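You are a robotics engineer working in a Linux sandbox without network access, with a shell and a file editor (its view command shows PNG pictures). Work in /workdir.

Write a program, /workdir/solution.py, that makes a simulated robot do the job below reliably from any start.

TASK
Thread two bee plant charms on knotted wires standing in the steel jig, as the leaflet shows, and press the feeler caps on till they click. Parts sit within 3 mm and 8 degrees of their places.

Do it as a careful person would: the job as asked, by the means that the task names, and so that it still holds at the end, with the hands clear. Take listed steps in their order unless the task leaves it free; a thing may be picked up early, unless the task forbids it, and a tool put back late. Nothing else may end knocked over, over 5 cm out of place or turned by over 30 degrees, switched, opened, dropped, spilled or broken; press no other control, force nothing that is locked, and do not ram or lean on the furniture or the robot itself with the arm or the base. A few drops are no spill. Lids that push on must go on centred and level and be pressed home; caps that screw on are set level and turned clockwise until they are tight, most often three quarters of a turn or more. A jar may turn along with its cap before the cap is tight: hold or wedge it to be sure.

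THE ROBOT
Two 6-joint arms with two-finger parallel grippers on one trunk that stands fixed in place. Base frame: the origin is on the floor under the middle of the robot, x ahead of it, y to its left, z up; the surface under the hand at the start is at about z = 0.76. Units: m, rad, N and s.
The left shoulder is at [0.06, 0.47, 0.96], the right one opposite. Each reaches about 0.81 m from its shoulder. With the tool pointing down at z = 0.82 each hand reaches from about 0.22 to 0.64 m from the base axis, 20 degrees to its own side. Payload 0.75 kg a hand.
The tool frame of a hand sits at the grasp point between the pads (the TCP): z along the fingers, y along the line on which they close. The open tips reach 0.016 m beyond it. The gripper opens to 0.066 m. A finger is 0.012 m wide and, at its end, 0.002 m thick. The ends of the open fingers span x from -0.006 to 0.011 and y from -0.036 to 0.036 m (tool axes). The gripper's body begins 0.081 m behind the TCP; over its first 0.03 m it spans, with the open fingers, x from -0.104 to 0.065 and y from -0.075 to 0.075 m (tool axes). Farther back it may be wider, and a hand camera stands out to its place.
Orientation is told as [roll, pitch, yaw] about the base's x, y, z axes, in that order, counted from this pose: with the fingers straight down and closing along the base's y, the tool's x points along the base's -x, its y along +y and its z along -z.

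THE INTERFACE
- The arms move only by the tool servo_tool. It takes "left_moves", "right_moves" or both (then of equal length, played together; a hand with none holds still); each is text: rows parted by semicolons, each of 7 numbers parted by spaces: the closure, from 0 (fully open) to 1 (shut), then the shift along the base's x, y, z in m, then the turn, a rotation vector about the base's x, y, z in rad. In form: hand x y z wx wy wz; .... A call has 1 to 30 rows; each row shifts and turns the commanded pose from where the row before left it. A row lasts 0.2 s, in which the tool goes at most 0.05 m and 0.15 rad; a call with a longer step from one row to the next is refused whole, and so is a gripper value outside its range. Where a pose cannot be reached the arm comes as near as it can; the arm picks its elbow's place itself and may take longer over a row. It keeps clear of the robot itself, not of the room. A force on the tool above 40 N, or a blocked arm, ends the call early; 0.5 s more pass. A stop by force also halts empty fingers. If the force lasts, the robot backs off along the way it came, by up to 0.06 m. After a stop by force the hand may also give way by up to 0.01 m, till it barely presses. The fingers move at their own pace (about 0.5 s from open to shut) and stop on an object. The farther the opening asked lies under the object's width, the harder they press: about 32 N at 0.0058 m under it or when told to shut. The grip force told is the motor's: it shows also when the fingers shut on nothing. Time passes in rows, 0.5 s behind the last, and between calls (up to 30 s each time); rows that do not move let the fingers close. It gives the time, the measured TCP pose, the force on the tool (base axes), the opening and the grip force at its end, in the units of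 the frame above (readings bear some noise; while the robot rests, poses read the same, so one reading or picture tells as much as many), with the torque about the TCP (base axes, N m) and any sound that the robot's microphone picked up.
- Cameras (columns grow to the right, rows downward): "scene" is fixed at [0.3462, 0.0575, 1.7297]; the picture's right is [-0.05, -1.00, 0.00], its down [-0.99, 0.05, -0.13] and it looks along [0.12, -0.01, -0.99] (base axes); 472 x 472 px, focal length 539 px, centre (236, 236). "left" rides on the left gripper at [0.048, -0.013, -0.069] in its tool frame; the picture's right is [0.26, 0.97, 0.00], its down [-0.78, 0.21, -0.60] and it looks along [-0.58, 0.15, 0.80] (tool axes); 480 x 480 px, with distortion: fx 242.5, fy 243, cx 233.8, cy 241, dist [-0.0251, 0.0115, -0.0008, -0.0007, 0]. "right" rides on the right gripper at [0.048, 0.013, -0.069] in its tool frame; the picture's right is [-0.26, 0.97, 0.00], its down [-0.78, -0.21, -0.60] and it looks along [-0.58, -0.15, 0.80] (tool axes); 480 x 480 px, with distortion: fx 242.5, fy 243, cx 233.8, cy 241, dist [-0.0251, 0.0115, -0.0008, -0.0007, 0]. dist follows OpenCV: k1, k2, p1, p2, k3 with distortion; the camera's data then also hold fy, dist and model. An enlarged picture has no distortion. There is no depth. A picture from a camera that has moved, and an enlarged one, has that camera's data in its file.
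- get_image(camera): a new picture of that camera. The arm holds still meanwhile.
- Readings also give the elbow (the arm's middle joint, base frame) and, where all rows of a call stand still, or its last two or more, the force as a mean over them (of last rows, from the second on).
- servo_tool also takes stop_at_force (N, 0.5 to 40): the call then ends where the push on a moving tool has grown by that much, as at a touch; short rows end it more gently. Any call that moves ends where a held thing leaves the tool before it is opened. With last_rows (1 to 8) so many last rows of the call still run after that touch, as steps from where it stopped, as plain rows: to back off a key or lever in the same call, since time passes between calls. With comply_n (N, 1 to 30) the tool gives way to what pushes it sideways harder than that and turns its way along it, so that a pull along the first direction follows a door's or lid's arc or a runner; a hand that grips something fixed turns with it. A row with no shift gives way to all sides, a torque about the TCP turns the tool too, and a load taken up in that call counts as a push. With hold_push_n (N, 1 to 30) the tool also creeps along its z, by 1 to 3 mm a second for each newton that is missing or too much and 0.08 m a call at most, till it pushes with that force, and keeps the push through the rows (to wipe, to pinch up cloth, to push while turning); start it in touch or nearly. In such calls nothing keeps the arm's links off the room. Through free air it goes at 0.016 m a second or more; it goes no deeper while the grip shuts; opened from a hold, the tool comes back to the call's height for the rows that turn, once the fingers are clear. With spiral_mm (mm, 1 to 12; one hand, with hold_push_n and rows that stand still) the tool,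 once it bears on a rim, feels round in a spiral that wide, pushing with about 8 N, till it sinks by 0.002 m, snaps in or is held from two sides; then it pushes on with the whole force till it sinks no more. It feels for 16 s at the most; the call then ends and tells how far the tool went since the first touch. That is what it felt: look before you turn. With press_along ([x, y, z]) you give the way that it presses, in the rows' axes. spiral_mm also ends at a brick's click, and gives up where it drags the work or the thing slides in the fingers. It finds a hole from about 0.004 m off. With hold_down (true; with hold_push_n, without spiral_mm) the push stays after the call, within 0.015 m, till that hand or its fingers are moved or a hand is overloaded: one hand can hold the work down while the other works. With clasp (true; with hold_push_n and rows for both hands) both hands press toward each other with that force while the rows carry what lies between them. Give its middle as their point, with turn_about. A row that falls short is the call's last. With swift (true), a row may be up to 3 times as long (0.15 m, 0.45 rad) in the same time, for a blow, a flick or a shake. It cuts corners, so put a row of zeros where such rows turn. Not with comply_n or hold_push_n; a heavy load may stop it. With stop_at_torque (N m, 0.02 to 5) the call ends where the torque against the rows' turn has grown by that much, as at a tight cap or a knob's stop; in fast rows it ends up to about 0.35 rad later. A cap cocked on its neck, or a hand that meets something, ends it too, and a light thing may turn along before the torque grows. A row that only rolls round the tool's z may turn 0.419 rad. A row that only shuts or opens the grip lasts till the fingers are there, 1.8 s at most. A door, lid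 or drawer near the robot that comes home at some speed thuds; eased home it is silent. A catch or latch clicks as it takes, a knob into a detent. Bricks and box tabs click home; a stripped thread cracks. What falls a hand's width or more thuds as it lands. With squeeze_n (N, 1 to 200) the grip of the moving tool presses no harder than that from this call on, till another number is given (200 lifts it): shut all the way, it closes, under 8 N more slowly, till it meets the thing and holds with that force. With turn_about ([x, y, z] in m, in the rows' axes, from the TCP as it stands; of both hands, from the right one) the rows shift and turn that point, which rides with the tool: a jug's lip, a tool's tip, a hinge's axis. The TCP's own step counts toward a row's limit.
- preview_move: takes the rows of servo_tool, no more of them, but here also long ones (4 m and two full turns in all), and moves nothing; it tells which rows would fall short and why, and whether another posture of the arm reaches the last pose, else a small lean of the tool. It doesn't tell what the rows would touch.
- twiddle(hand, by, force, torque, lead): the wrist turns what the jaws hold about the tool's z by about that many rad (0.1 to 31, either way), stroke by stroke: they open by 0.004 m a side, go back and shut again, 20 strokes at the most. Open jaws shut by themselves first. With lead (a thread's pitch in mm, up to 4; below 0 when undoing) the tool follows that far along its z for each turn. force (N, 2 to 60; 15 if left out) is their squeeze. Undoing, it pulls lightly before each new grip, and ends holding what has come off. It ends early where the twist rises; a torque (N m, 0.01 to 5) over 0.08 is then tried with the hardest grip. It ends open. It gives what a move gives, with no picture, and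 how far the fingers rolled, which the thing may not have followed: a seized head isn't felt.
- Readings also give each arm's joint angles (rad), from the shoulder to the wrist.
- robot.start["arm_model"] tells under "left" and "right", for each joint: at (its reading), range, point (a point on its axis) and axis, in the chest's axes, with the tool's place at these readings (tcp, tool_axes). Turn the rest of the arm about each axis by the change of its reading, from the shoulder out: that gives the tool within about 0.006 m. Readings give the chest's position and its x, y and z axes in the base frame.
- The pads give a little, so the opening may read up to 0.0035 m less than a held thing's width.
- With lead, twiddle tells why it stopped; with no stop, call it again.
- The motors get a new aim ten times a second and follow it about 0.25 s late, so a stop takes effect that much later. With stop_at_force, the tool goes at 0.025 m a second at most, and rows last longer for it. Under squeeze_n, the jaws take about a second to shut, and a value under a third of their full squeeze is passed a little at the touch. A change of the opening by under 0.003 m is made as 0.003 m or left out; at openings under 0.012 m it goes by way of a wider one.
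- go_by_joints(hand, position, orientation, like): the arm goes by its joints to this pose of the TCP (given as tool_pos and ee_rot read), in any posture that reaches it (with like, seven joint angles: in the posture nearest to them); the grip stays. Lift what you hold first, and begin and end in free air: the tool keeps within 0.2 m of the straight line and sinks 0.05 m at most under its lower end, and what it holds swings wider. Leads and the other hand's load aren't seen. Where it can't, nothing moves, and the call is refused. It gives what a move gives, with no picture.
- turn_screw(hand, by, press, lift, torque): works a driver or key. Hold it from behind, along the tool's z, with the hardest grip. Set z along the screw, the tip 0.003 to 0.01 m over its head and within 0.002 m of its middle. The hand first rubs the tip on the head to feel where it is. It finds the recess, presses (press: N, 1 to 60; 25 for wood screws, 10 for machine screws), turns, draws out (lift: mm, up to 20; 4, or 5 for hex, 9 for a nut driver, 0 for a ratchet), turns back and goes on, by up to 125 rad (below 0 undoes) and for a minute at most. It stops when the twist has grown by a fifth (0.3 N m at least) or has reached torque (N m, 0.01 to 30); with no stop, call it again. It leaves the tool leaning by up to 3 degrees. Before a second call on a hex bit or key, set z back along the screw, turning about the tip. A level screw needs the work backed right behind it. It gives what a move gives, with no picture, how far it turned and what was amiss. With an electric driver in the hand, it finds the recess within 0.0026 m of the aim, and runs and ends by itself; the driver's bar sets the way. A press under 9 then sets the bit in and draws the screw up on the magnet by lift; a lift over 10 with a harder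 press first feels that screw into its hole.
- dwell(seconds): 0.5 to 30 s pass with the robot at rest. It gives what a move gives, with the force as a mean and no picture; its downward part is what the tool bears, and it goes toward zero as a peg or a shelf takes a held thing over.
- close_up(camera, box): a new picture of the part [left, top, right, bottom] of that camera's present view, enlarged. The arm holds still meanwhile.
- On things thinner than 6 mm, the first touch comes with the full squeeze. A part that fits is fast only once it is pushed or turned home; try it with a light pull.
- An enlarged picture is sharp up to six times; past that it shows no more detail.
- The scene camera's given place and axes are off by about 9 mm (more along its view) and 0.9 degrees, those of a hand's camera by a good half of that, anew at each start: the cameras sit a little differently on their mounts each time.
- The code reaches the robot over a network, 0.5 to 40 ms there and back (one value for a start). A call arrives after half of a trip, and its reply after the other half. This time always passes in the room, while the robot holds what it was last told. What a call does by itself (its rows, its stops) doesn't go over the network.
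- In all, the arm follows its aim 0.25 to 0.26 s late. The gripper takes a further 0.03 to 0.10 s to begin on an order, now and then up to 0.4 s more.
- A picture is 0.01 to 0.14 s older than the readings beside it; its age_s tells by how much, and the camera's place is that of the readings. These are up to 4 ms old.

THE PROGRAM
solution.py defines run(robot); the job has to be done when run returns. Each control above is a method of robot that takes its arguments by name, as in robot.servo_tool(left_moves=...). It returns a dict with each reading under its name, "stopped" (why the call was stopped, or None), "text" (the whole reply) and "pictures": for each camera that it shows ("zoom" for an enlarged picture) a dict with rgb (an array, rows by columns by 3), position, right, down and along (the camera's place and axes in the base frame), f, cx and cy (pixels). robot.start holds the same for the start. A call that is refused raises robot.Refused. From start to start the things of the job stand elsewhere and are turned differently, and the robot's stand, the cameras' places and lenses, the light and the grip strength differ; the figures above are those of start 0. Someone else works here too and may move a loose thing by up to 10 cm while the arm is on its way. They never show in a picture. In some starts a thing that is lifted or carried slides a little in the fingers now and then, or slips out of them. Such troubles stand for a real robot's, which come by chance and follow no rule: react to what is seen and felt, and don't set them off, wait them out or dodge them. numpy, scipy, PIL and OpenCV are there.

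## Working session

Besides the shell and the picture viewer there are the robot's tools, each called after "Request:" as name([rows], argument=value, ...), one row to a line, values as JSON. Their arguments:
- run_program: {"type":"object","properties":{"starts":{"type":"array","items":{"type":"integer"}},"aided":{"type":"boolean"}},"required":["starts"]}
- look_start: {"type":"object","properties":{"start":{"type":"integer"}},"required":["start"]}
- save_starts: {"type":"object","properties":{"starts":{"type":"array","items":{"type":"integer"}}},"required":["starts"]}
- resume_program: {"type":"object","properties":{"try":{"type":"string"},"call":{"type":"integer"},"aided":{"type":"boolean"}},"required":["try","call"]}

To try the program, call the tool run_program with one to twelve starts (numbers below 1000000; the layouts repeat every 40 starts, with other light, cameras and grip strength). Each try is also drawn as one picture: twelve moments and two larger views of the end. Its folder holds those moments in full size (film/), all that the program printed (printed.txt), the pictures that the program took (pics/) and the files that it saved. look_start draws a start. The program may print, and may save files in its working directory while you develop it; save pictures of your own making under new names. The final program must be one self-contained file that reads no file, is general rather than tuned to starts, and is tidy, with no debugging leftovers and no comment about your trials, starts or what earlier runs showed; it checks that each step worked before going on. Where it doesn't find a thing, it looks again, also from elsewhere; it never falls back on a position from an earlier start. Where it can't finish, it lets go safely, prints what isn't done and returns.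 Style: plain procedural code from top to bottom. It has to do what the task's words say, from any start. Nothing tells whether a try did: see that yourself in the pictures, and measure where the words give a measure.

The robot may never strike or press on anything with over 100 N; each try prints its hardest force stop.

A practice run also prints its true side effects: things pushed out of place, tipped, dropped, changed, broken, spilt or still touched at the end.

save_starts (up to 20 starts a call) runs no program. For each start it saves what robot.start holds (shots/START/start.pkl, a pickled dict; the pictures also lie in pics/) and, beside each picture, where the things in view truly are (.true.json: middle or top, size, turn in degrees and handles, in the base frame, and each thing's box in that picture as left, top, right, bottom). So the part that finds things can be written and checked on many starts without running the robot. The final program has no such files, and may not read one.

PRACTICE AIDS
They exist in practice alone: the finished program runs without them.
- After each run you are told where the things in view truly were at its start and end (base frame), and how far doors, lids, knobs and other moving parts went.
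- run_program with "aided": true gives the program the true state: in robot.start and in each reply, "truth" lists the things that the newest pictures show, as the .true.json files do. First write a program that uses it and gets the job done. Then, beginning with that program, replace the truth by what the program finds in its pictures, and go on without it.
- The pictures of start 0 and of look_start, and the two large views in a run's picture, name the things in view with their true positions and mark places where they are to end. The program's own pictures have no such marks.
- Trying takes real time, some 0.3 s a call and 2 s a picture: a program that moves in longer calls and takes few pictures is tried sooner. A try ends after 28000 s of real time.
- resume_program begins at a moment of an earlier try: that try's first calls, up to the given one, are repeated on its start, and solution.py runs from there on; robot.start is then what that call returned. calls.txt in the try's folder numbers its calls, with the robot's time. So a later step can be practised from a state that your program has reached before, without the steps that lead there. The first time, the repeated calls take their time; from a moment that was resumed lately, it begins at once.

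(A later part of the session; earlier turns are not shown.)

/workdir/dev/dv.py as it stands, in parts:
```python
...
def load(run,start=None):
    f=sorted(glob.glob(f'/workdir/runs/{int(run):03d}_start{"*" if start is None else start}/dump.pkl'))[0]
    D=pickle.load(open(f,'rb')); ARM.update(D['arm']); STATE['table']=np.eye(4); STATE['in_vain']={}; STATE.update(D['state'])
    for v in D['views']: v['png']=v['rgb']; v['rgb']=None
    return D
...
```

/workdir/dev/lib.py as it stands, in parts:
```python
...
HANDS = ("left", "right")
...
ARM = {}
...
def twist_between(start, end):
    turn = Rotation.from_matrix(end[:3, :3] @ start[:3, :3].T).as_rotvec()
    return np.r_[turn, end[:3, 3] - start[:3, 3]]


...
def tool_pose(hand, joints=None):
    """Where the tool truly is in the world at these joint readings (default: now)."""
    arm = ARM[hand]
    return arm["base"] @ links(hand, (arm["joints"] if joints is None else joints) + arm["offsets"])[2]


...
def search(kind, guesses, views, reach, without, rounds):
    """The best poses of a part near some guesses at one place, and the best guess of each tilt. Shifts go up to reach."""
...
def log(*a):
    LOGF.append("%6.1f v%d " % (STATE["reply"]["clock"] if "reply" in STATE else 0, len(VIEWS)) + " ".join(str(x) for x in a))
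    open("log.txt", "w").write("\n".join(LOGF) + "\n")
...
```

```bash
cd /workdir/dev; cat mkres.py; echo -----; cat exp_lean.py; echo ----; python dv.py 32 71 "[245,246,250,251,252,253,254,255,266,267]" 0.85 384
```

```text
import pickle,base64,sys,zlib
run,st,body=sys.argv[1:4]
d=pickle.load(open(f'/workdir/runs/{int(run):03d}_start{st}/dump.pkl','rb'))
b=base64.b64encode(zlib.compress(pickle.dumps((d['arm'],d['state'])))).decode()
open('/workdir/dev/exp_res.py','w').write(f'''
import base64, zlib
def restore(robot):
    arm, state = pickle.loads(zlib.decompress(base64.b64decode("{b}")))
    ARM.update(arm); STATE.update(state); STATE["robot"] = robot
    pics = robot.start.setdefault("pictures", {{}})
    for c in HANDS:
        if c not in pics: pics[c] = robot.get_image(camera=c)["pictures"][c]
    take_readings(robot.start)
def run(robot):
    global CAP
    CAP = 20000
    try:
        restore(robot)
        experiment()
    except Exception:
        import traceback; log(traceback.format_exc()); print("CRASH", traceback.format_exc()[-900:])
    finally:
        dump()
'''+open(body).read())
-----
def truth():
    r = STATE["robot"].get_image(camera="scene")
    t = r.get("truth")
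    t = t.get("things", t) if isinstance(t, dict) else t
    try:
        log("TRUTH", [(x["name"][:9], x["centre"], x["yaw"], x["tilt"]) for x in t if any(w in x["name"] for w in ("cap", "jig", "wire", "wings", "head"))])
    except Exception:
        log("TRUTH?", str(t)[:1500])
def experiment():
    for _ in range(2):
        look_at_leans()
    for k in range(6):
        look_at_leans()
        for h in HANDS * 2: park(h)
        truth()
        cap = sorted(parts("cap", True), key=lambda c: c["hole"])[k % 2]
        reseat(cap)
        look_over(o for o in stack(cap["hole"]) if o is not cap)
    look_at_leans()
    stand_back()
    truth()
    report()
----
```

View /workdir/dev/m.png

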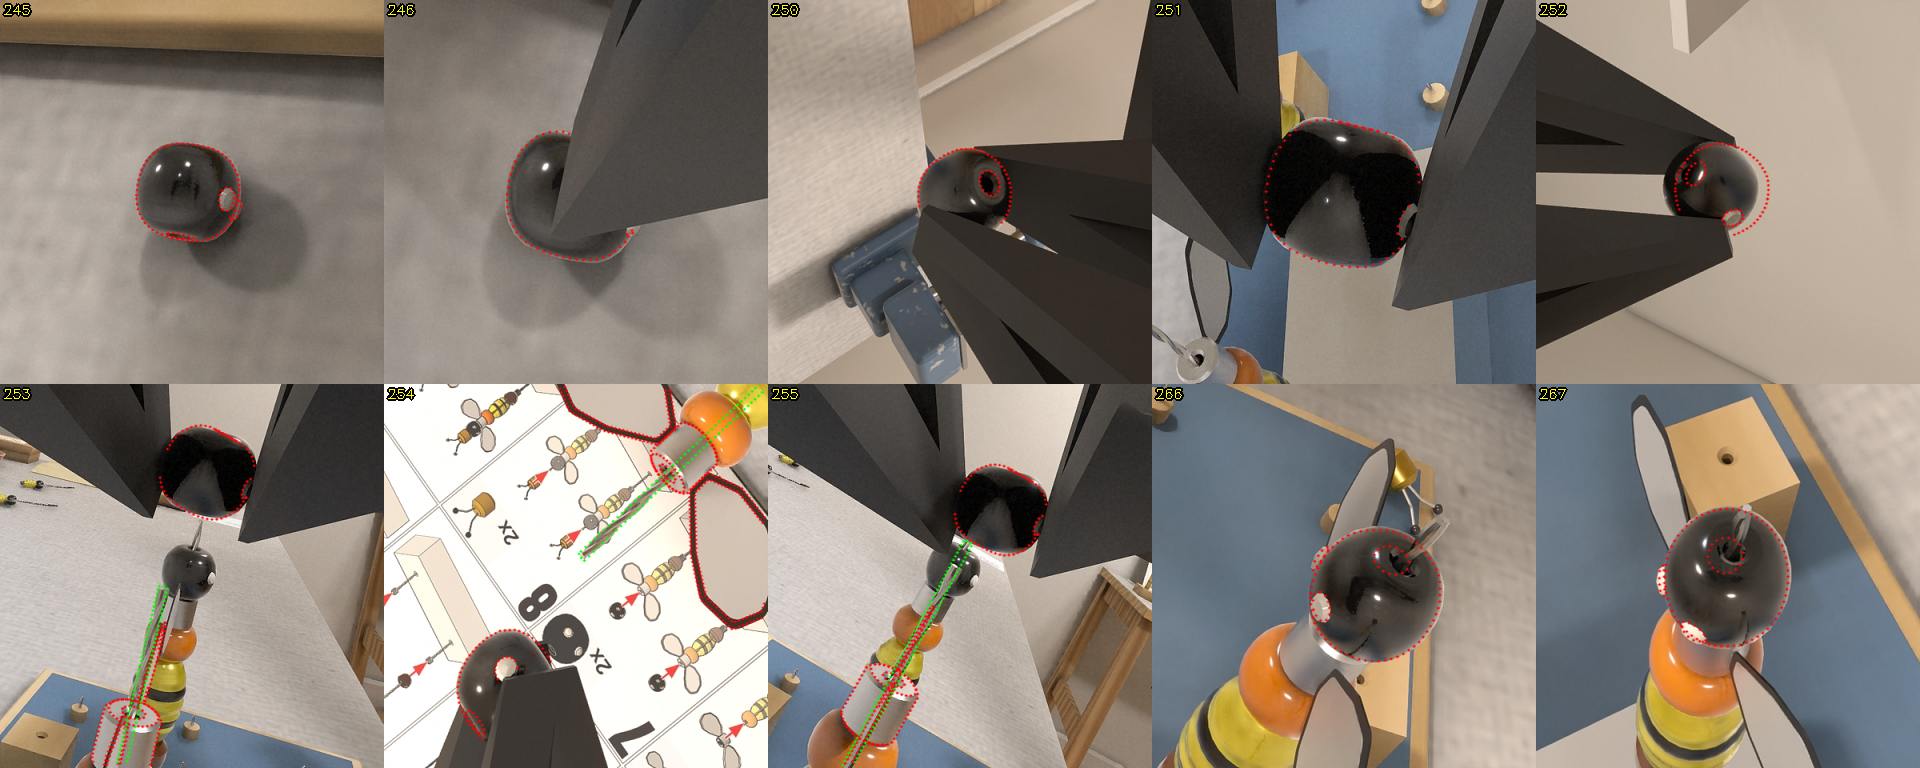

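```bash
cd /workdir; cat > dev/fl1.py <<'E'
import re,glob,numpy as np
np.set_printoptions(precision=1,suppress=True)
def vecs(l): return [np.array(x.replace(',',' ').split(),float) for x in re.findall(r'\[([^\]]*)\]',l)]
tilts={}
for f in sorted(glob.glob('/workdir/runs/0[23][0289]_start*/log.txt')):
    L=open(f).read().split('\n'); kind=None
    for i,l in enumerate(L):
        m=re.search(r' grasp (\w+)',l)
        if m: kind=m.group(1)
        if ' studied ' in l:
            v=vecs(l)
            if np.linalg.norm(v[1][:3])>20 or v[2].min()<0.5 and v[2].min()>0.01: print(f[14:26],kind,l.split()[1],v[1],np.round(v[2],2).tolist())
        m=re.search(r' inspect (\w+) \[([^\]]*)\] yaw (\S+) tilt (\S+) (\S+)',l)
        if m and float(m.group(2).split()[2])>60 and float(m.group(5))>0.55: tilts.setdefault(m.group(1),[]).append((float(m.group(4)),f[14:26],l.split()[1]))
for k,t in tilts.items():
    print(k,len(t),sorted(t)[::-1][:14] if k not in('body','collar') else '')
E
python dev/fl1.py
```

```text
028_start7/l wings v68 [-24.5   2.6   3.9  -2.1   0.    0.9] [0.66, 0.91, 0.88]
028_start9/l head v40 [ 87.3 143.9 -54.9  -0.   -0.2  -0.8] [0.85, 0.7, 0.84]
029_start1/l tail v200 [ 0.8  0.5 -0.6  0.   0.   0.5] [0.77, 0.43, 0.83]
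029_start11/ tail v125 [-0.3  2.   0.3 -0.4  0.   0.4] [0.76, 0.47, 0.85]
029_start11/ cap v306 [-0.6 -0.9  1.3  0.3  0.1 -0.6] [0.36, 0.92, 0.85]
029_start2/l wings v209 [ 5.   0.5  2.8 -0.2 -1.1  0.5] [0.67, 0.81, 0.48]
029_start2/l wings v222 [ 0.6  3.2 -0.9 -0.6 -0.4  2.3] [0.79, 0.36, 0.75]
029_start2/l head v249 [161.5 -27.6  63.   -0.2  -0.5  -0.4] [0.36, 0.72, 0.62]
029_start4/l head v198 [-2.1  0.3 -1.5 -0.8 -0.1  2.1] [0.78, 0.29, 0.84]
029_start4/l head v212 [ 15.1 177.3  -0.3   0.7  -0.1  -1.3] [0.79, 0.79, 0.79]
029_start5/l tail v102 [-1.5  3.7  1.9  0.7  0.3  0. ] [0.4, 0.62, 0.81]
029_start5/l wings v190 [ -5.4  -0.  -20.6  -0.1   0.2  -0.8] [0.81, 0.6, 0.83]
029_start6/l wings v225 [-0.3  0.7 -1.4  0.9 -0.5 -0.4] [0.31, 0.65, 0.9]
029_start6/l head v270 [-170.8  -52.5    3.1   -0.1    0.    -0.5] [0.73, 0.72, 0.84]
029_start7/l wings v60 [0.7 1.1 0.4 0.1 0.1 0.8] [0.37, 0.85, 0.79]
029_start7/l tail v136 [ 0.6 -0.6 -0.4 -0.8 -0.1 -0.2] [0.28, 0.7, 0.88]
029_start7/l cap v295 [-48.9 -17.1 -33.    2.6  -0.2   0.6] [0.78, 0.85, 0.68]
029_start8/l head v221 [-79.  148.3  61.7  -0.2   0.1   0.6] [0.75, 0.71, 0.85]
029_start8/l head v228 [ -4.5 175.3  14.6  -0.    0.1  -0.9] [0.84, 0.85, 0.65]
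029_start8/l head v238 [  33.7 -162.9  -66.     0.9    0.2   -1.5] [0.78, 0.74, 0.83]
029_start8/l head v246 [-42.1 160.1  67.5   0.5  -0.1  -0.7] [0.78, 0.85, 0.76]
029_start9/l head v63 [26.4 -0.9 45.9 -0.4  0.  -0.3] [0.82, 0.79, 0.59]
029_start9/l head v413 [-106.4 -140.9   29.3    0.4   -0.    -0.3] [0.83, 0.62, 0.85]
029_start9/l head v421 [-122.5 -128.1   21.4   -0.    -0.2   -1.2] [0.54, 0.66, 0.87]
029_start9/l head v429 [   5.5 -178.1    1.6    0.7   -0.1   -1.3] [0.7, 0.65, 0.75]
030_start20/ tail v88 [ 0.2 -1.1 -0.2  0.6  0.2 -0.8] [0.83, 0.46, 0.82]
030_start20/ wings v177 [-0.5  0.2 -3.8  0.7 -1.1  0.5] [0.23, 0.66, 0.83]
030_start23/ tail v114 [-0.1  4.3  0.1  0.2 -0.2  0.6] [0.8, 0.48, 0.67]
030_start24/ head v263 [-20.5   0.1  50.5   0.5  -0.    0.3] [0.43, 0.69, 0.72]
030_start25/ tail v99 [-3.  -1.9  2.3 -0.8  0.6  1.7] [0.84, 0.44, 0.84]
030_start26/ wings v174 [29.7  0.5 -0.7  0.4 -0.3 -0.3] [0.71, 0.75, 0.88]
030_start27/ tail v129 [ 0.9  3.3 -0.8  0.2 -0.2 -0.3] [0.86, 0.49, 0.84]
030_start27/ head v251 [44.6 -6.3 23.7 -0.3  0.3  0.5] [0.65, 0.5, 0.72]
030_start29/ cap v341 [ 8.1 -4.6 23.5  1.2 -0.1 -1.4] [0.83, 0.78, 0.82]
030_start30/ wings v214 [-1.7  1.8 -3.4 -0.3 -0.8 -0. ] [0.31, 0.87, 0.87]
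030_start31/ wings v223 [-1.1 -0.6 -0.8 -0.2 -0.2  0.8] [0.46, 0.78, 0.81]
032_start41/ head v233 [-6.3  0.7 -4.2  2.   0.7 -1.1] [0.84, 0.73, 0.77, 0.34, 0.82]
032_start41/ head v314 [ 116.6 -106.7   16.5    0.4   -0.1   -0.1] [0.81, 0.33, 0.59]
032_start41/ head v325 [-3.3 -0.1  1.8  1.5 -0.7 -1. ] [0.81, 0.84, 0.81, 0.71, 0.36]
032_start41/ cap v405 [-0.1 -0.7 -1.3 -0.1 -0.   0. ] [0.4, 0.92, 0.87]
032_start44/ head v225 [ 0.4 -3.3  6.1  0.5 -0.8 -3.3] [0.78, 0.79, 0.78, 0.67, 0.1]
032_start44/ head v243 [50.4  1.7 51.   0.5 -0.2 -0.3] [0.65, 0.63, 0.59]
032_start44/ head v256 [-26.5  -2.  -50.7   0.6   0.2  -0.7] [0.85, 0.77, 0.85, 0.76, 0.74]
032_start44/ head v268 [-1.2 -1.3 -1.4  2.7 -0.7 -0.9] [0.8, 0.77, 0.86, 0.41, 0.23]
032_start44/ cap v297 [ 3.  -0.4 -1.3  0.   0.1  0.4] [0.42, 0.89, 0.86]
032_start45/ tail v115 [ 0.2  1.1 -0.3  0.4  0.4  0.3] [0.83, 0.49, 0.75]
032_start47/ tail v130 [ 0.8  0.1 -0.6 -1.  -0.1  1.5] [0.87, 0.39, 0.79]
032_start47/ wings v225 [ 1.2  0.3  0.3 -0.4  0.1  0.5] [0.3, 0.75, 0.86]
032_start47/ head v253 [ 0.6  1.1  2.5 -0.9 -0.2 -0.8] [0.19, 0.72, 0.58, 0.9, 0.81]
032_start47/ cap v310 [-18.  -31.6 -11.1   1.9  -0.1   0.6] [0.82, 0.83, 0.75]
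032_start49/ tail v125 [ 1.   0.1 -1.  -0.5  0.1  1.4] [0.89, 0.32, 0.82]
032_start49/ cap v275 [-0.2 -1.6  0.  -0.9  0.2 -0.6] [0.39, 0.86, 0.88]
032_start51/ wings v57 [-0.8  0.3  0.8  0.3  0.6  1. ] [0.74, 0.81, 0.36]
032_start51/ tail v82 [-1.3  1.3  1.4  0.6 -0.1 -0.8] [0.8, 0.49, 0.78]
032_start51/ head v222 [ 3.5 -1.2  0.8 -2.4 -2.1  0.9] [0.82, 0.78, 0.78, 0.37, 0.35]
032_start53/ head v226 [55.8 -7.6 25.5  0.2 -0.8  0.4] [0.66, 0.73, 0.84, 0.66, 0.59]
032_start53/ head v237 [119.2   0.7  89.1  -3.   -3.7   0.4] [0.37, 0.79, 0.85, 0.61, 0.36]
032_start53/ head v258 [-4.2 -1.6 -0.1  0.   0.5 -0.2] [0.48, 0.83, 0.84]
032_start56/ tail v137 [ 0.4  1.5 -0.4 -1.2 -0.   2.1] [0.86, 0.44, 0.77]
032_start58/ tail v118 [ 0.2  0.8 -0.3  0.3  0.1 -0.2] [0.78, 0.48, 0.78]
032_start58/ cap v267 [-1.1  0.8 -0.1  1.5  0.1  0.5] [0.45, 0.86, 0.86]
032_start58/ cap v288 [ 24.5   2.1 -18.    0.   -0.2   0.2] [0.82, 0.78, 0.88]
032_start67/ head v383 [-156.9   53.7   25.2   -0.     1.4   -1.4] [0.6, 0.77, 0.55, 0.77, 0.53]
032_start67/ head v392 [  -5.3 -175.5  -11.    -3.    -0.4    2.9] [0.8, 0.67, 0.59, 0.44]
032_start67/ head v412 [ 0.8 -0.2 -0.3  1.1 -1.3 -0.8] [0.81, 0.18, 0.81, 0.53, 0.51]
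032_start69/ tail v84 [ 0.5 -1.1 -0.5  0.   0.   0.1] [0.39, 0.68, 0.83]
032_start69/ head v225 [-37.7   0.4 -24.1   0.1  -1.1   0.1] [0.71, 0.58, 0.52]
032_start69/ head v235 [-3.1 -3.9 -2.6 -1.4 -1.   1.6] [0.26, 0.51, 0.7, 0.5, 0.72]
032_start69/ head v240 [ 1.  -6.8 -1.8  2.2  1.1 -1.7] [0.84, 0.7, 0.76, 0.37, 0.46]
032_start71/ head v253 [  4.4 177.7 -12.6  -0.5  -0.8   2.4] [0.77, 0.76, 0.77, 0.34]
wire 193 [(3.1, '028_start16/', 'v99'), (3.1, '028_start11/', 'v91'), (3.0, '028_start16/', 'v97'), (2.8, '029_start9/l', 'v275'), (2.6, '032_start67/', 'v74'), (2.6, '028_start8/l', 'v882'), (2.6, '028_start8/l', 'v880'), (2.5, '029_start16/', 'v99'), (2.5, '029_start1/l', 'v164'), (2.4, '032_start67/', 'v76'), (2.4, '029_start7/l', 'v86'), (2.4, '029_start12/', 'v76'), (2.4, '029_start12/', 'v74'), (2.4, '029_start0/l', 'v86')]
tail 72 [(9.0, '032_start58/', 'v126'), (8.4, '032_start58/', 'v113'), (7.6, '032_start51/', 'v90'), (7.1, '032_start47/', 'v125'), (6.9, '030_start30/', 'v92'), (6.9, '029_start12/', 'v142'), (6.7, '032_start41/', 'v128'), (6.7, '030_start31/', 'v125'), (6.5, '029_start12/', 'v123'), (6.3, '032_start45/', 'v123'), (6.0, '030_start30/', 'v106'), (5.4, '032_start67/', 'v201'), (5.2, '029_start5/l', 'v110'), (4.7, '032_start49/', 'v139')]
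body 72 
collar 75 
wings 275 [(3.1, '030_start21/', 'v271'), (2.8, '030_start28/', 'v228'), (2.4, '032_start53/', 'v320'), (2.4, '030_start29/', 'v357'), (2.3, '032_start49/', 'v317'), (2.3, '029_start11/', 'v385'), (2.3, '029_start0/l', 'v359'), (2.2, '032_start56/', 'v302'), (2.2, '032_start51/', 'v188'), (2.2, '032_start47/', 'v271'), (2.2, '032_start47/', 'v219'), (2.2, '030_start22/', 'v357'), (2.2, '029_start7/l', 'v331'), (2.2, '029_start5/l', 'v198')]
head 277 [(165.1, '030_start21/', 'v273'), (163.1, '030_start21/', 'v279'), (162.6, '030_start27/', 'v273'), (15.0, '032_start71/', 'v278'), (14.1, '032_start71/', 'v272'), (14.0, '032_start71/', 'v344'), (13.2, '032_start71/', 'v357'), (12.9, '032_start71/', 'v323'), (12.4, '032_start71/', 'v267'), (5.2, '032_start51/', 'v399'), (3.6, '029_start12/', 'v303'), (3.3, '032_start58/', 'v329'), (3.1, '032_start56/', 'v304'), (3.0, '032_start56/', 'v296')]
cap 208 [(2.2, '029_start4/l', 'v298'), (2.2, '029_start0/l', 'v355'), (2.1, '030_start23/', 'v286'), (2.0, '032_start53/', 'v300'), (2.0, '032_start47/', 'v318'), (2.0, '030_start25/', 'v285'), (2.0, '030_start23/', 'v298'), (2.0, '030_start22/', 'v361'), (2.0, '029_start4/l', 'v302'), (1.9, '032_start56/', 'v348'), (1.9, '032_start51/', 'v368'), (1.9, '032_start45/', 'v358'), (1.9, '030_start30/', 'v309'), (1.9, '030_start26/', 'v245')]
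```

```bash
cd /workdir; cat src/40_grips.py; sed -n 1,60p src/25_shapes.py
```

```text
# ---------------------------------------------------------------- choosing grips

DROPS = dict(wire=0, tail=12, body=12, collar=12, wings=2.5, head=4, cap=0)  # how far above its seat each part is let go
# How each part rests on a flat surface: its tilt and its turn about its own axis in degrees, and the height of its origin.
RESTS = dict(wire=((90, 0, 3.2),), tail=((0, 0, 5), (90, 0, 6)), body=((0, 0, 11), (90, 0, 7)), collar=((0, 0, 3.9),),
             head=((0, 0, 6), *((90, turn, 6.8) for turn in range(0, 360, 12))), cap=((0, 0, 5.3), (105, 0, 6.3), (-105, 0, 6.3)),
             wings=((0, 0, 5.8), (116, 0, 5.9), (-116, 0, 5.9), *((tilt, turn, 4.7) for tilt in (90, -90) for turn in (8, -8))))
# Places of a part between the pads, from their middle, each with its cost.
PADS = (((0, 0, -0.8), 0), ((0, 0, 0.5), 0.3), ((2, 0, 0.3), 0.5), ((-2, 0, 0.3), 0.5), ((0, 0, 1.5), 1.2))
TURNS = np.radians(np.arange(0, 360, 12))
RELAY = 3.0  # the cost of laying a part down and taking it anew


def pinches(kind):
    """The ways to pinch a part: the fingers' line as a frame's y, the two points of touch, a cost, whether the hole stays free."""
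    if kind == "wings":
        ways = [(spin(2, np.pi / 2 + slant), [[-4.5, 0, 0], [4.5, 0, 0]] @ spin(2, -slant)[:3, :3], 2 * abs(slant), True) for slant in (0, 0.3, -0.3)]
        ways += [(spin(2, np.pi / 2), [[-0.5, y, 4], [0.5, y, 4]], 3.5, True) for y in (19, -19)]
        ways += [(spin(0, slant), [[0, 27.55, 4.55], [0, -27.55, 4.55]], 6 + 8 * abs(slant), True) for slant in (0, 0.07, -0.07)]
        for y, top, bottom, cost in ((0, 4.05, -4.05, 0.3), (18.3, 11.8, -5.8, 0.8), (-18.3, 11.8, -5.8, 0.8)):
            ways += [(spin(1, slant) @ spin(0, np.pi / 2), [[0, y, top], [0, y, bottom]], cost + 3 * abs(slant), y != 0 and abs(slant) < 0.3)
                     for slant in (0, 0.2, -0.2, 0.4, -0.4)]
        return ways + [(line @ spin(2, np.pi), ends[::-1], *rest) for line, ends, *rest in ways]
    profile = np.array(PROFILES.get(kind, [(z, 2.7) for z in KNOT]))
    rim, ways = np.array([(0, side * radius, z) for z, radius in profile for side in (1, -1)]), []
    for slant in dict(wire=[0], body=[0, 18, -18, 90, -90], cap=[0, 30, -30, 55, -55], head=[0, 30, -30, 60, -60, 90, -90]).get(kind, [0, 90, -90]):
        line = spin(0, np.radians(slant))
        ends = [rim[reach > reach.max() - 0.15].mean(0) for reach in (rim @ line[:3, 1], -rim @ line[:3, 1])]
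        ways += [(turn @ line, carry(turn, ends), 0.6 * (slant != 0), slant == 0) for turn in spin(2, TURNS[:1 if abs(slant) == 90 else None])]
    return ways


def frills(kind, pose):
    """A part's feelers or wings as obstacles."""
    balls = load_balls(kind, pose)
    thin = (balls[:, 3] < 2) & (kind in ("wings", "cap"))
    return boxes(balls[thin, :3], 0, balls[thin, 3] - 1)


def make_grips(kind):
    """All the ways to hold a part: its pose in the tool frame, its width, a cost, and whether the hole stays free."""
    rows, pitches = [], spin(1, np.radians(np.arange(0, 360, 7.5)))
    for line, ends, cost, free in pinches(kind):
        grips = pitches @ inverse(frame(line[:3, :3], np.mean(ends, 0)))
        touch = np.abs(carry(grips, ends[0]))
        grips = shift(PAD - touch[:, 2:] * UP) @ grips
        fingers = np.array(finger_balls(2 * touch[0, 1] + 2))
        room = gaps(carry(inverse(grips), fingers[:, :3]), fingers[:, 3], frills(kind, np.eye(4))).min(1)
        rows += [(grip, round(2 * touch[0, 1]), cost, free) for grip in grips[(room > 0) & (touch[:, 0] < 3.2)]]
    return {name: np.array(column) for name, column in zip(("grip", "width", "cost", "free"), zip(*rows))}


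GRIPS = {kind: make_grips(kind) for kind in ORDER}


def present_grip(thing):
    return dict(grip=thing["grip"][None], width=np.array([thing["width"]]), cost=np.zeros(1), free=np.array([thing["free"]]))


def surroundings(things):
    return np.vstack([bench()] + [thing_boxes(thing) for thing in things])


def strain(joints):
    """A cost for postures near the ends of the joints' ranges; infinite where there is no posture."""
    room = np.minimum(joints - JOINT_LOW, JOINT_HIGH - joints)
    return np.nan_to_num((4 * np.maximum(0.25 - room, 0) + 15 * np.maximum(0.1 - room, 0)).sum(-1), nan=np.inf)


def reach_cost(hand, tools, openings, things, lifts=(0, 12, 35), need=(0.4, 3.0)):
    """The cost of coming straight down to each tool pose. Less room than need[0] is barred, more than need[1] is free."""
    joints = np.array([joints_for(hand, shift(lift * UP) @ tools) for lift in lifts])
    cost = np.where(np.ptp(joints, axis=0).max(-1) < 0.6, strain(joints).max(0), np.inf)
    room = np.where(np.isfinite(cost), need[1], -1)
    for opening in np.unique(openings):
        for postures in joints:
            tried = (room >= need[0]) & (openings == opening)
            if tried.any():
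                room[tried] = np.minimum(room[tried], clearance(hand, postures[tried], opening, things, far=need[1]))
    return cost + np.where(room < need[0], np.inf, 2 * (1 - room / need[1]) ** 2)


def lifts_of(thing):
    """Heights on the way up from a grip on a thing, up to where the hand is clear of it."""
    return (0, 20, 45) if thing["kind"] == "wire" else (0, 5, 12, 22, 35) + (55,) * ("hole" in thing)


def pick_cost(hand, thing, others):
    """For each grip, the cost of taking a part from among others, the exact grip, and how wide the fingers open for it."""
    kind, grips = thing["kind"], GRIPS[thing["kind"]]
    bead = load_balls(kind, thing["pose"])[SHAPES[kind]["balls"][:, 3] > 2]
    things = np.vstack([surroundings(others), frills(kind, thing["pose"]), boxes(bead[:, :3], 0, bead[:, 3] - 0.8)])
    costs, exact, openings = np.full(len(grips["cost"]), np.inf), grips["grip"].copy(), grips["width"].copy()
    tools = thing["pose"] @ inverse(grips["grip"])
    likely = np.flatnonzero((tools[:, 2, 2] < 0.1) & (np.abs(tools[:, 2, 1]) < 0.5) & ~np.isnan(joints_for(hand, tools)[:, 0]))
    for spare, extra in ((9, 0), (6, 0.3), (3.5, 1.0), (2, 2.0)):
        for pad, more in PADS:
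            tried = likely[costs[likely] > extra + more]
            moved = shift(pad) @ grips["grip"][tried]
            cost = extra + more + reach_cost(hand, thing["pose"] @ inverse(moved), grips["width"][tried] + spare, things,
                                             lifts_of(thing))
            if kind == "cap":  # fingers that reach below a cap would come to bear on the head bead
                cost += np.maximum(moved[:, :3, 2] @ pad, 0)
            better = cost < costs[tried]
            tried = tried[better]
            costs[tried], exact[tried], openings[tried] = cost[better], moved[better], grips["width"][tried] + spare
    costs += grips["cost"] + 3 * np.maximum(np.abs(tools[:, 2, 1]) - 0.1, 0)
    for failed in thing.get("failed", []):
        costs += 2 * np.exp(-((tools[:, :3, :3] - failed[:3, :3]) ** 2).sum((1, 2)) / 0.3)
    return costs, exact, openings


def blindness(hand, kind, grips):
    """For each grip, the share of the wire under the held part that the fingers hide from the hand's own camera."""
    marks, shares = carry(grips["grip"], mouth_of(kind) - np.outer(np.arange(6, 37, 5), UP)), np.zeros(len(grips["width"]))
    for width in np.unique(grips["width"]):
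        behind = hidden(ARM[hand]["mount"][:3, 3], marks[grips["width"] == width].reshape(-1, 3), finger_solids(width, 1.0)).any(1)
        shares[grips["width"] == width] = behind.reshape(-1, marks.shape[1]).mean(1)
    return shares


def thread_cost(hand, thing, hole, grips, slack=-1.0):
    """For each grip, the cost of threading a part at a hole of the jig, and its turn for it. It may be let go higher by the slack."""
    kind, others = thing["kind"], [other for other in all_but(thing) if other.get("hole") != hole]
    things = surroundings(others + [dict(kind=other["kind"], pose=seat(other["kind"], hole, yaw_of(other["pose"]))) for other in stack(hole)[1:]])
    turns = TURNS if kind in ROUND else np.array([0] if kind == "head" else [0, np.pi])
    attitudes = np.round(grips["grip"][:, :3, 2] if kind in ROUND else grips["grip"][:, :3].reshape(-1, 12), 3)
    _, firsts, which = np.unique(np.c_[attitudes + 0.0, grips["width"]], axis=0, return_index=True, return_inverse=True)
    tools = seat(kind, hole, turns)[:, None] @ inverse(grips["grip"][firsts])
    low, high = DROPS[kind] + slack, 45 if kind == "wire" else SEATS["wire"] + 20 - PROFILES[kind][0][0] - SEATS[kind]
    openings = np.tile(grips["width"][firsts] + 4, len(turns))
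    costs = reach_cost(hand, tools.reshape(-1, 4, 4), openings, things, np.linspace(low, high, 4), (0.5, 6)).reshape(len(turns), -1)
    sight = unit(carry(tools, PAD) - carry(tools, ARM[hand]["mount"][:3, 3]))
    costs += (np.maximum(-np.degrees(np.arcsin(sight[..., 2])) - 25, 0) / 40) ** 2 + 4 * np.maximum(tools[..., 2, 2] + 0.3, 0)
    best = tools[costs.argmin(0), np.arange(len(firsts))][which.ravel()] @ grips["grip"]
    costs = np.where(grips["free"], costs.min(0)[which.ravel()], np.inf)
    if kind != "wire":
        costs += 12 * np.maximum(blindness(hand, kind, grips) - 0.5, 0)
        for grip in STATE["in_vain"].get((kind, hand, hole), []):
            costs += 2.5 * np.exp(-((carry(grips["grip"], [10 * UP, -10 * UP]) - carry(grip, [10 * UP, -10 * UP])) ** 2).sum((1, 2)) / 40)
    return costs, yaw_of(inverse(STATE["jig"]) @ best)


def free_spots(thing):
    """Places with room to lay a part down: beside each arm, and between the arms."""
    middle = (inverse(STATE["table"]) @ ARM["left"]["base"])[1, 3]
    places = np.stack(np.meshgrid(np.arange(-128, 60, 6.0), np.arange(-310, 311, 6.0), [0.0]), -1).reshape(-1, 3)
    grid = carry(STATE["table"], places)
    grid[:, 2] = (np.abs(grid[:, :2]) < BOARD).all(1) * MAT_TOP
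    edge = np.abs((np.abs(grid[:, :2]) - BOARD).max(1))
    room = gaps(grid + 5 * UP, np.full(1, 20.0), np.delete(surroundings(all_but(thing)), [0, 1], 0)) + 20
    need = dict(wings=31, cap=22).get(thing["kind"], 18)
    penalty = np.where(np.minimum(room, edge) < need, np.inf, 4 * (50 - room) + 4 * np.maximum(35 - edge, 0))
    anchors = [(-70, 255), (-70, -255), (-122, middle + 130), (-122, middle - 130), (-122, middle), (-47, middle)]
    return grid[np.unique([(penalty + length(places[:, :2] - anchor)).argmin() for anchor in anchors])]


def resting_poses(kind):
    """The poses in which a part can be laid down at the origin."""
    middle = shift(-np.mean(KNOT) * UP * (kind == "wire"))
    return np.array([shift(height * UP) @ spin(2, yaw) @ spin(1, np.radians(tilt)) @ spin(2, np.radians(turn)) @ middle
                     for tilt, turn, height in RESTS[kind] for yaw in TURNS[:1 if kind in ROUND and tilt == 0 else None]])


def lay_costs(hand, thing, spots, poses, grips, tilt=0.1, drop=1.0):
    """Pairs of a resting pose and a grip with the pads about upright, and the cost of each pair a drop over each spot."""
    backs = inverse(grips["grip"])
    pairs = np.nonzero((np.abs(poses[:, 2, :3] @ backs[:, :3, 1].T) < tilt) & (poses[:, 2, :3] @ backs[:, :3, 2].T < -0.4))
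    tools, widths = poses[pairs[0]] @ backs[pairs[1]], grips["width"][pairs[1]]
    _, firsts, which = np.unique(np.c_[tools[:, :3].reshape(-1, 12).round(2) + 0.0, widths], axis=0, return_index=True, return_inverse=True)
    things = surroundings(all_but(thing))
    costs = [reach_cost(hand, shift(spot + drop * UP) @ tools[firsts], widths[firsts] + 8, things)[which.ravel()] for spot in spots]
    lying = 1.0 * (poses[pairs[0], 2, 2] < 0.5) * (thing["kind"] != "wings")
    return *pairs, np.reshape(costs, (len(spots), -1)) + lying


def plan_relays(thing, hole):
    """The least cost of getting a part threaded from each resting pose at each free spot, and from each grip of each hand."""
    kind, grips = thing["kind"], GRIPS[thing["kind"]]
    from_grip = {hand: thread_cost(hand, thing, hole, grips)[0] for hand in HANDS}
    spots, poses = free_spots(thing), resting_poses(kind)
    tables, from_rest = {hand: lay_costs(hand, thing, spots, poses, grips) for hand in HANDS}, np.full((len(spots), len(poses)), np.inf)
    for _ in range(3):
        for hand, (pose, grip, costs) in tables.items():
            for spot in range(len(spots)):
                np.minimum.at(from_rest[spot], pose, costs[spot] + grips["cost"][grip] + from_grip[hand][grip])
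        for hand, (pose, grip, costs) in tables.items():
            np.minimum.at(from_grip[hand], grip, (costs + from_rest[:, pose]).min(0) + RELAY)
    return dict(from_grip=from_grip, spots=spots, poses=poses, from_rest=from_rest)


def best_pick(picks, onward):
    """The cheapest of all hands' grips, given the cost of going on from each: cost, hand, grip's number."""
    return min(((picks[hand][0] + onward[hand]).min(), hand, (picks[hand][0] + onward[hand]).argmin()) for hand in HANDS)


# ---------------------------------------------------------------- the parts' shapes

ORDER = ("wire", "tail", "body", "collar", "wings", "head", "cap")
ROUND = ORDER[:4]  # parts that may sit at any turn about the wire
# Height of each part's origin in the finished charm.
SEATS = dict(wire=135.3, tail=73.4, body=89.4, collar=104.3, wings=112.3, head=122.3, cap=133.6)
# Each part has its own frame: origin in the middle of its bead, z along the hole. The finished
# charm has every part's axes parallel to the world's. Profiles list (z, radius) from the bottom up.
PROFILES = {
    "tail": ((-5, 2.3), (-4.15, 3.3), (-2.45, 4.7), (-0.75, 5.5), (0.9, 5.95), (3.35, 6.0), (5, 4.45)),
    "body": ((-11, 2.85), (-10, 4.15), (-8, 5.35), (-4.95, 6.5), (-3.15, 6.9), (0, 7.07), (2.1, 6.95), (4.45, 6.65),
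             (8, 5.35), (10, 4.15), (11, 2.85)),
    "collar": ((-3.9, 3.6), (-3.3, 5.4), (-2, 6.35), (0, 6.75), (2, 6.35), (3.3, 5.4), (3.9, 3.6)),
    "wings": ((-4.05, 3.9), (-3.55, 4.5), (3.55, 4.5), (4.05, 3.9)),
    "head": ((-6.03, 2.6), (-5.7, 3.8), (-5, 4.9), (-3.5, 6.08), (-1.8, 6.63), (0, 6.76), (1.8, 6.63), (3.5, 6.08),
             (5, 4.9), (5.7, 3.8), (6.03, 2.6)),
    "cap": ((-5.25, 3.96), (-3.7, 5.47), (3.3, 5.47), (5.25, 3.45)),
}
BLADE = np.array([(4.65, -1.9), (4.65, 2.5), (12.3, 8.9), (18.3, 11.8), (24.95, 10.35), (27.55, 4.55), (24.75, -2.25),
                  (18.3, -5.8), (10.45, -5.4)])
FEELER = np.array([7.5, 16.3])
EYE_GAP = 0.96  # the turn about the wire from one of a head's eyes to the other
EYES = spin(2, np.pi + np.array([0.5, -0.5]) * EYE_GAP) @ shift([6.85, 0, 0.9]) @ spin(1, np.pi / 2 - 0.1)
MOUTH = 1.87  # radius of a hole at the bead's face
HOLES, COUNTERSINK = (35.0, -35.0), 2.6  # the holes lie along the jig's y
WIRE, KNOT = 121.0, (-71.8, -66.9)  # the wire's frame lies at its top
# How an outline's inside differs from its outside in (brightness, warmth). Small numbers ask for
# a strong edge, and zeros stand for any way.
DARK, LIGHT, WHITE, WARM, COLD, ANY = (-1.0, 0.3), (1.0, 0.0), (0.45, 0.0), (0.0, 0.8), (-0.7, -0.3), (0.0, 0.0)


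def turned(profile, count=36):
    angles = np.linspace(0, 2 * np.pi, count, endpoint=False)
    return np.vstack([np.c_[radius * np.cos(angles), radius * np.sin(angles), np.full(count, z)] for z, radius in profile])


def ball(centre, radius, count=20):
    return centre + turned([(radius * np.sin(a), radius * np.cos(a)) for a in np.linspace(-1.4, 1.4, count // 2)], count)


def planes_of(points, margin=0.0):
    """The faces of a convex solid as rows (outward normal, offset), moved outward by a margin."""
    return np.unique(ConvexHull(points).equations.round(2), axis=0) - [0, 0, 0, margin]


def blade(side, inset, thickness):
    sides = unit(np.roll(BLADE, -1, 0) - BLADE)
    corners = BLADE + inset * (sides - np.roll(sides, 1, 0)) / np.abs(np.linalg.det(np.stack([sides, np.roll(sides, 1, 0)], 1)))[:, None]
    return np.array([(x, y * side, z) for y, z in corners for x in (-thickness / 2, thickness / 2)])


def make_shape(kind):
    """A part as convex pieces with their contrasts and weights, the solids that hide things, and balls that fill it."""
    if kind == "wire":
        knot = [(z, 2.7) for z in KNOT]
        return dict(pieces=[(turned([(0, 0.7), (-WIRE, 0.7)], 12), ANY, 1), (turned(knot), ANY, 1)], solids=[planes_of(turned(knot, 12))],
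                    balls=np.array([(0, 0, z, 1.5) for z in np.linspace(-WIRE + 1.5, 0, 21)] + [(0, 0, np.mean(KNOT), 3.5)]))
    if kind == "jig":
        top = np.array([(x * JIG[0], y * JIG[1], JIG_TOP) for x in (-1, 1) for y in (-1, 1)])
        pieces = [(top, ANY, 1)] + [(turned([(JIG_TOP, COUNTERSINK)]) + [0, y, 0], ANY, 2) for y in HOLES]
```

```bash
cd /workdir/dev; cat > dr1.py <<'E'
from dv import *
for st,n,k in ((71,253,4),(44,225,5),(44,268,5),(51,222,5),(53,237,5),(47,130,3),(49,125,3),(47,225,3),(47,253,5),(58,267,3)):
    D=load(32,st); vs=[D['views'][i] for i in range(n-k,n)]
    hand=vs[2]['camera']
    for h in HANDS: ARM[h].update(vs[2]['cal'][h])
    ref=tool_pose(hand,vs[2]['arms'][hand][0])
    print(st,n,hand,[(v['camera'][0],round(v['clock']),(twist_between(ref,tool_pose(hand,v['arms'][hand][0]))*[57,57,57,1,1,1]).round(1)) for v in vs])
E
python dr1.py; cat ../src/20_camera.py | sed -n 1,175p
```

```text
71 253 left [('r', 2477, array([ 0. ,  0. ,  0. , -0. , -0.3, -0.6])), ('r', 2482, array([0., 0., 0., 0., 0., 0.])), ('l', 2482, array([0., 0., 0., 0., 0., 0.])), ('r', 2494, array([-0.1, -0.1,  0. , -0.1,  0.3,  2.1]))]
44 225 left [('r', 2145, array([ 0. ,  0. , -0.1, -0.4,  0.2,  0.2])), ('r', 2152, array([0., 0., 0., 0., 0., 0.])), ('l', 2152, array([0., 0., 0., 0., 0., 0.])), ('r', 2168, array([ 0. ,  0.1,  0.1,  0.2,  0.2, -1.1])), ('r', 2187, array([ 0.1,  0.1,  0.1,  0.4,  0.3, -2.3]))]
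44 268 left [('r', 2749, array([-0.1, -0.1,  0. ,  0.1, -0. ,  0.7])), ('r', 2754, array([0., 0., 0., 0., 0., 0.])), ('l', 2754, array([0., 0., 0., 0., 0., 0.])), ('r', 2768, array([ 0.2,  0.3,  0.1, -0.6,  0. , -1.9])), ('r', 2772, array([ 0.2,  0.4,  0.1, -0.6, -0. , -2.4]))]
51 222 right [('l', 2051, array([-0.2,  0.1, -0.1,  0.3, -0. , -2.3])), ('l', 2058, array([0., 0., 0., 0., 0., 0.])), ('r', 2058, array([0., 0., 0., 0., 0., 0.])), ('l', 2063, array([ 0.1, -0.1,  0. , -0.1,  0.2,  1.1])), ('l', 2071, array([ 0.2, -0.2,  0.1, -0.2,  0.3,  2.6]))]
53 237 right [('l', 2255, array([-0.3,  0.3,  0.1, -0.6, -0.4, -2.5])), ('l', 2260, array([0., 0., 0., 0., 0., 0.])), ('r', 2260, array([0., 0., 0., 0., 0., 0.])), ('l', 2276, array([ 0.1, -0.1, -0.1,  0.4,  0.3,  3.2])), ('l', 2286, array([ 0.2, -0.2,  0.2, -0.6,  0.7,  4.6]))]
47 130 left [('r', 1312, array([-0.1, -0. ,  0. ,  0.3, -0.1,  0.6])), ('r', 1315, array([0., 0., 0., 0., 0., 0.])), ('l', 1315, array([0., 0., 0., 0., 0., 0.]))]
49 125 left [('r', 1195, array([ 0.1, -0. , -0. ,  0.1, -0.3, -1.1])), ('r', 1199, array([0., 0., 0., 0., 0., 0.])), ('l', 1199, array([0., 0., 0., 0., 0., 0.]))]
47 225 right [('l', 2126, array([-0.3,  0.3,  0. , -0.4, -0.4, -3. ])), ('l', 2134, array([0., 0., 0., 0., 0., 0.])), ('r', 2134, array([0., 0., 0., 0., 0., 0.]))]
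47 253 left [('r', 2406, array([-0. , -0.1, -0. ,  0. , -0.2,  1. ])), ('r', 2411, array([0., 0., 0., 0., 0., 0.])), ('l', 2411, array([0., 0., 0., 0., 0., 0.])), ('r', 2429, array([ 0.1,  0.2, -0. , -0.2,  0.4, -1.3])), ('r', 2442, array([ 0.1,  0.2,  0. ,  0. ,  0.7, -2.2]))]
58 267 left [('r', 2257, array([ 0.2,  0.2,  0. , -0.3,  0.3, -3.5])), ('r', 2266, array([0., 0., 0., 0., 0., 0.])), ('l', 2266, array([0., 0., 0., 0., 0., 0.]))]
# ---------------------------------------------------------------- pictures

def camera_frame(picture):
    left, _, right = np.linalg.svd(np.array([picture["right"], picture["down"], picture["along"]]).T)
    return frame(left @ right, np.array(picture["position"]) * 1e3)


def make_view(picture, pose):
    return dict(rgb=np.asarray(picture["rgb"], np.float32), pose=pose, f=picture["f"],
                centre=np.array([picture["cx"], picture["cy"]]) - 0.5)


def camera_pose(hand):
    return tool_pose(hand) @ ARM[hand]["mount"]


def project(view, points):
    local = carry(inverse(view["pose"]), points)
    return local[..., :2] / np.maximum(local[..., 2:], 1) * view["f"] + view["centre"]


def rays(view, pixels):
    """World directions through pixels, scaled to a depth of one."""
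    flat = (np.asarray(pixels, float) - view["centre"]) / view["f"]
    return np.concatenate([flat, np.ones_like(flat[..., :1])], -1) @ view["pose"][:3, :3].T


def look(camera, at=None, span=60.0, slack=0.5):
    """An undistorted picture: the whole view, or about span mm across around a world point.

    Its slack is how many mm things may show aside from where the camera's pose puts them.
    """
    whole = STATE["robot"].start["pictures"][camera]
    size, pose = whole["rgb"].shape[0], camera_pose(camera)
    middle, half = np.full(2, size / 2), size / 2
    if at is not None:
        local = carry(inverse(pose), at)
        half = np.clip(span / 2 / max(local[2], 1) * whole["f"], size / 12, size / 2)
        middle = np.clip(project(make_view(whole, pose), at), half, size - half)
    box = [float(edge) for edge in np.r_[middle - half, middle + half]]
    view = make_view(STATE["robot"].close_up(camera=camera, box=box)["pictures"]["zoom"], pose)
    view.update(camera=camera, slack=slack, slopes=tone_slopes(view["rgb"], 1.1),
                arms={hand: (ARM[hand]["joints"], ARM[hand]["opening"]) for hand in HANDS})
    keep(view)  #DEV
    return view


def sample(image, pixels):
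    """Interpolates a grey or colour image; the border goes on outside it."""
    flat = np.float32(pixels).reshape(-1, pixels.shape[-2] if pixels.ndim > 2 else 1, 2)
    values = cv2.remap(image, flat, None, cv2.INTER_LINEAR, borderMode=cv2.BORDER_REPLICATE)
    return values.reshape(pixels.shape[:-1] + image.shape[2:])


def in_picture(view, pixels, border=3):
    return ((pixels > border) & (pixels < len(view["rgb"]) - 1 - border)).all(-1)


def peak(scores, places):
    """Place and height of the highest score in each row, between the samples."""
    index, row = scores[:, 1:-1].argmax(1) + 1, np.arange(len(scores))
    before, top, after = scores[row, index - 1], scores[row, index], scores[row, index + 1]
    bend = np.clip((before - after) / (2 * (before - 2 * top + after) - 1e-9), -1, 1)
    return places[index] + bend * (places[1] - places[0]), top


def pixel_slopes(view, points, normals):
    """How many pixels each point moves along its picture normal for 1 mm along each world axis."""
    local = carry(inverse(view["pose"]), points)
    inward = -(normals * local[:, :2]).sum(1, keepdims=True) / local[:, 2:]
    return np.hstack([normals, inward]) @ view["pose"][:3, :3].T * view["f"] / local[:, 2:]


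# ---------------------------------------------------------------- the board, and calibration on it

TABLE_HEIGHT = 760.0
CALIBRATION_POSES = (
    (-130, 90, 250, -10, 0, 0), (-120, 130, 190, -5, 35, 0), (-150, 40, 180, -20, 15, 35), (-40, 190, 185, -85, 30, -10),
    (-110, 220, 200, -60, -10, -30), (20, 120, 230, -50, 35, 130), (10, 90, 230, -35, 35, -130), (-60, 60, 190, -50, 25, 10))


def blueness(view):
    return cv2.GaussianBlur(view["rgb"][..., 2] - view["rgb"][..., 0], (0, 0), 0.7)


def find_board(pictures):
    """Rough pose of the board in the base frame, from its blue mat."""
    grid = np.stack(np.meshgrid(np.arange(200, 850, 5.0), np.arange(-500, 500, 5.0), [TABLE_HEIGHT + MAT_TOP]), -1)[:, :, 0]
    votes = np.zeros(grid.shape[:2], np.float32)
    for camera, picture in pictures.items():
        view = make_view(picture, camera_frame(picture))
        pixels = project(view, grid)
        blue, bright = sample(blueness(view), pixels) > 25, sample(view["rgb"].max(2), pixels) > 70
        votes += np.where(blue, 1, -0.5 * bright) * in_picture(view, pixels) * (1 if camera == "scene" else 0.3)
    best = (-np.inf, None)
    for yaw in np.radians(np.arange(-40, 41, 2)):
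        local = np.abs(carry(spin(2, -yaw), grid[:91, :91] - grid[45, 45])[..., :2]) - MAT
        mat = np.where(local.max(-1) < 0, 1, -1.0 * (local.max(-1) < 25)).astype(np.float32)
        fit = cv2.filter2D(votes, -1, mat, borderType=cv2.BORDER_CONSTANT)
        if fit.max() > best[0]:
            place = grid[np.unravel_index(fit.argmax(), fit.shape)]
            best = (fit.max(), shift(place - MAT_TOP * UP) @ spin(2, yaw))
    return best[1]


def board_edges():
    """Points on the edges of the mat and of the jig's top: place, direction, way to the blue side, on the mat."""
    rows = []
    for pose, half, height, way in ((np.eye(4), MAT, MAT_TOP, -1), (STATE["jig"], JIG, JIG_TOP, 1)):
        for across in (0, 1):
            out, along = pose[:3, across], pose[:3, 1 - across]
            for side in (-1, 1):
                for run in np.arange(2, 2 * half[1 - across], 4.5) - half[1 - across]:
                    place = carry(pose, height * UP) + out * side * half[across] + along * run
                    rows.append(np.r_[place, along, out * side * way, way < 0])
    rows = np.array(rows)
    return rows[:, :3], rows[:, 3:6], rows[:, 6:9], rows[:, 9] > 0


def rising_edge(image, usable, pixels, normals, reach):
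    places = np.arange(-reach - 1.5, reach + 1.6, 0.5)
    line = pixels[:, None] + places[:, None] * normals[:, None]
    values = sample(image, line)
    rise = (values[:, 4:] - values[:, :-4]) * (in_picture(dict(rgb=image), line) & (sample(usable, line) > 0.9))[:, 2:-2]
    return peak(rise, places[2:-2])


def fit_board(view, reaches):
    """Camera pose from the board's edges, a matrix that whitens its error, and how many points fit; None if too few do."""
    view, start = dict(view), view["pose"]
    points, along, to_blue, on_mat = board_edges()
    blue, not_red = blueness(view), cv2.GaussianBlur(-view["rgb"][..., 0], (0, 0), 0.5)
    dark = (cv2.GaussianBlur(view["rgb"].max(2), (0, 0), 1) < 62) & (blue < 12)
    usable = 1 - cv2.dilate(np.float32(dark), np.ones((7, 7)))
    for reach in reaches:
        pixels = project(view, points)
        normals = unit(project(view, points + along * 0.1) - pixels)[:, ::-1] * [-1, 1]
        normals *= np.sign(((project(view, points + to_blue * 0.1) - pixels) * normals).sum(1))[:, None]
        gap, rise = rising_edge(blue, usable, pixels, normals, reach)
        good = (rise > np.where(on_mat, 35, 14)) & (on_mat | (reach < 15))
        good &= carry(inverse(view["pose"]), points)[:, 2] > 20
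        if reach <= 3:
            sharper, rise = rising_edge(not_red, usable, pixels, normals, reach)
            good, gap = good & (rise > 10) & (np.abs(sharper - gap) < 1.2), sharper
        if good.sum() < 40:
            return None
        seen, normals = (pixels + gap[:, None] * normals)[good], normals[good]
        for slack in (3, 3, 1, 1, 1, 1):
            miss = ((seen - project(view, points[good])) * normals).sum(1)
            slopes = pixel_slopes(view, points[good], normals)
            rows = -np.hstack([np.cross(points[good] - view["pose"][:3, 3], slopes), slopes])
            scale = max(0.4, 0.15 * reach) * slack
            weight = 1 / (1 + (miss / scale) ** 2) ** 2
            prior = np.diag(np.repeat([0.08, 15.0], 3) ** -2) * scale ** 2 * (10 if reach > 5 else 0.1)
            normal = rows.T @ (rows * weight[:, None]) + prior
            pull = rows.T @ (weight * miss) - prior @ twist_between(start, view["pose"])
            view["pose"] = nudged(view["pose"], np.linalg.solve(normal, pull))
    fitting = np.abs(miss) < 0.8
    if fitting.sum() < 40 or fitting.mean() < 0.7:
        return None
    covariance = np.linalg.inv(normal) * 0.8 ** 2 + np.diag(np.repeat([1.5e-3, 0.4], 3) ** 2)
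    return view["pose"], np.linalg.inv(np.linalg.cholesky(covariance)), fitting.sum()


def search_board(view):
    """Like fit_board(), for a camera that may be some centimetres from where it is thought to be."""
    fits = [fit_board(dict(view, pose=shift([x, y, 0]) @ view["pose"]), (30, 20, 12, 6, 3, 2)) for x in (0, -25, 25) for y in (0, -40, 40)]
    fits = [fit for fit in fits if fit]
    return next((fit for fit in fits if fit[2] > max(other[2] for other in fits) - 8), None)


def calibrate(hand, sightings, drawn_base, drawn_mount, pad_seen=None):
    """Fits joint offsets, the arm's base and the camera's mount to sightings: joints and a fit of the board."""
    spread = np.r_[0.03, 0.03, 0.03, 0.05, 0.05, 0.08, 0.01, 0.01, 0.04, 20, 20, 6, 0.008, 0.008, 0.008, 5, 5, 5]
    joints = np.array([sighting[0] for sighting in sightings])
```

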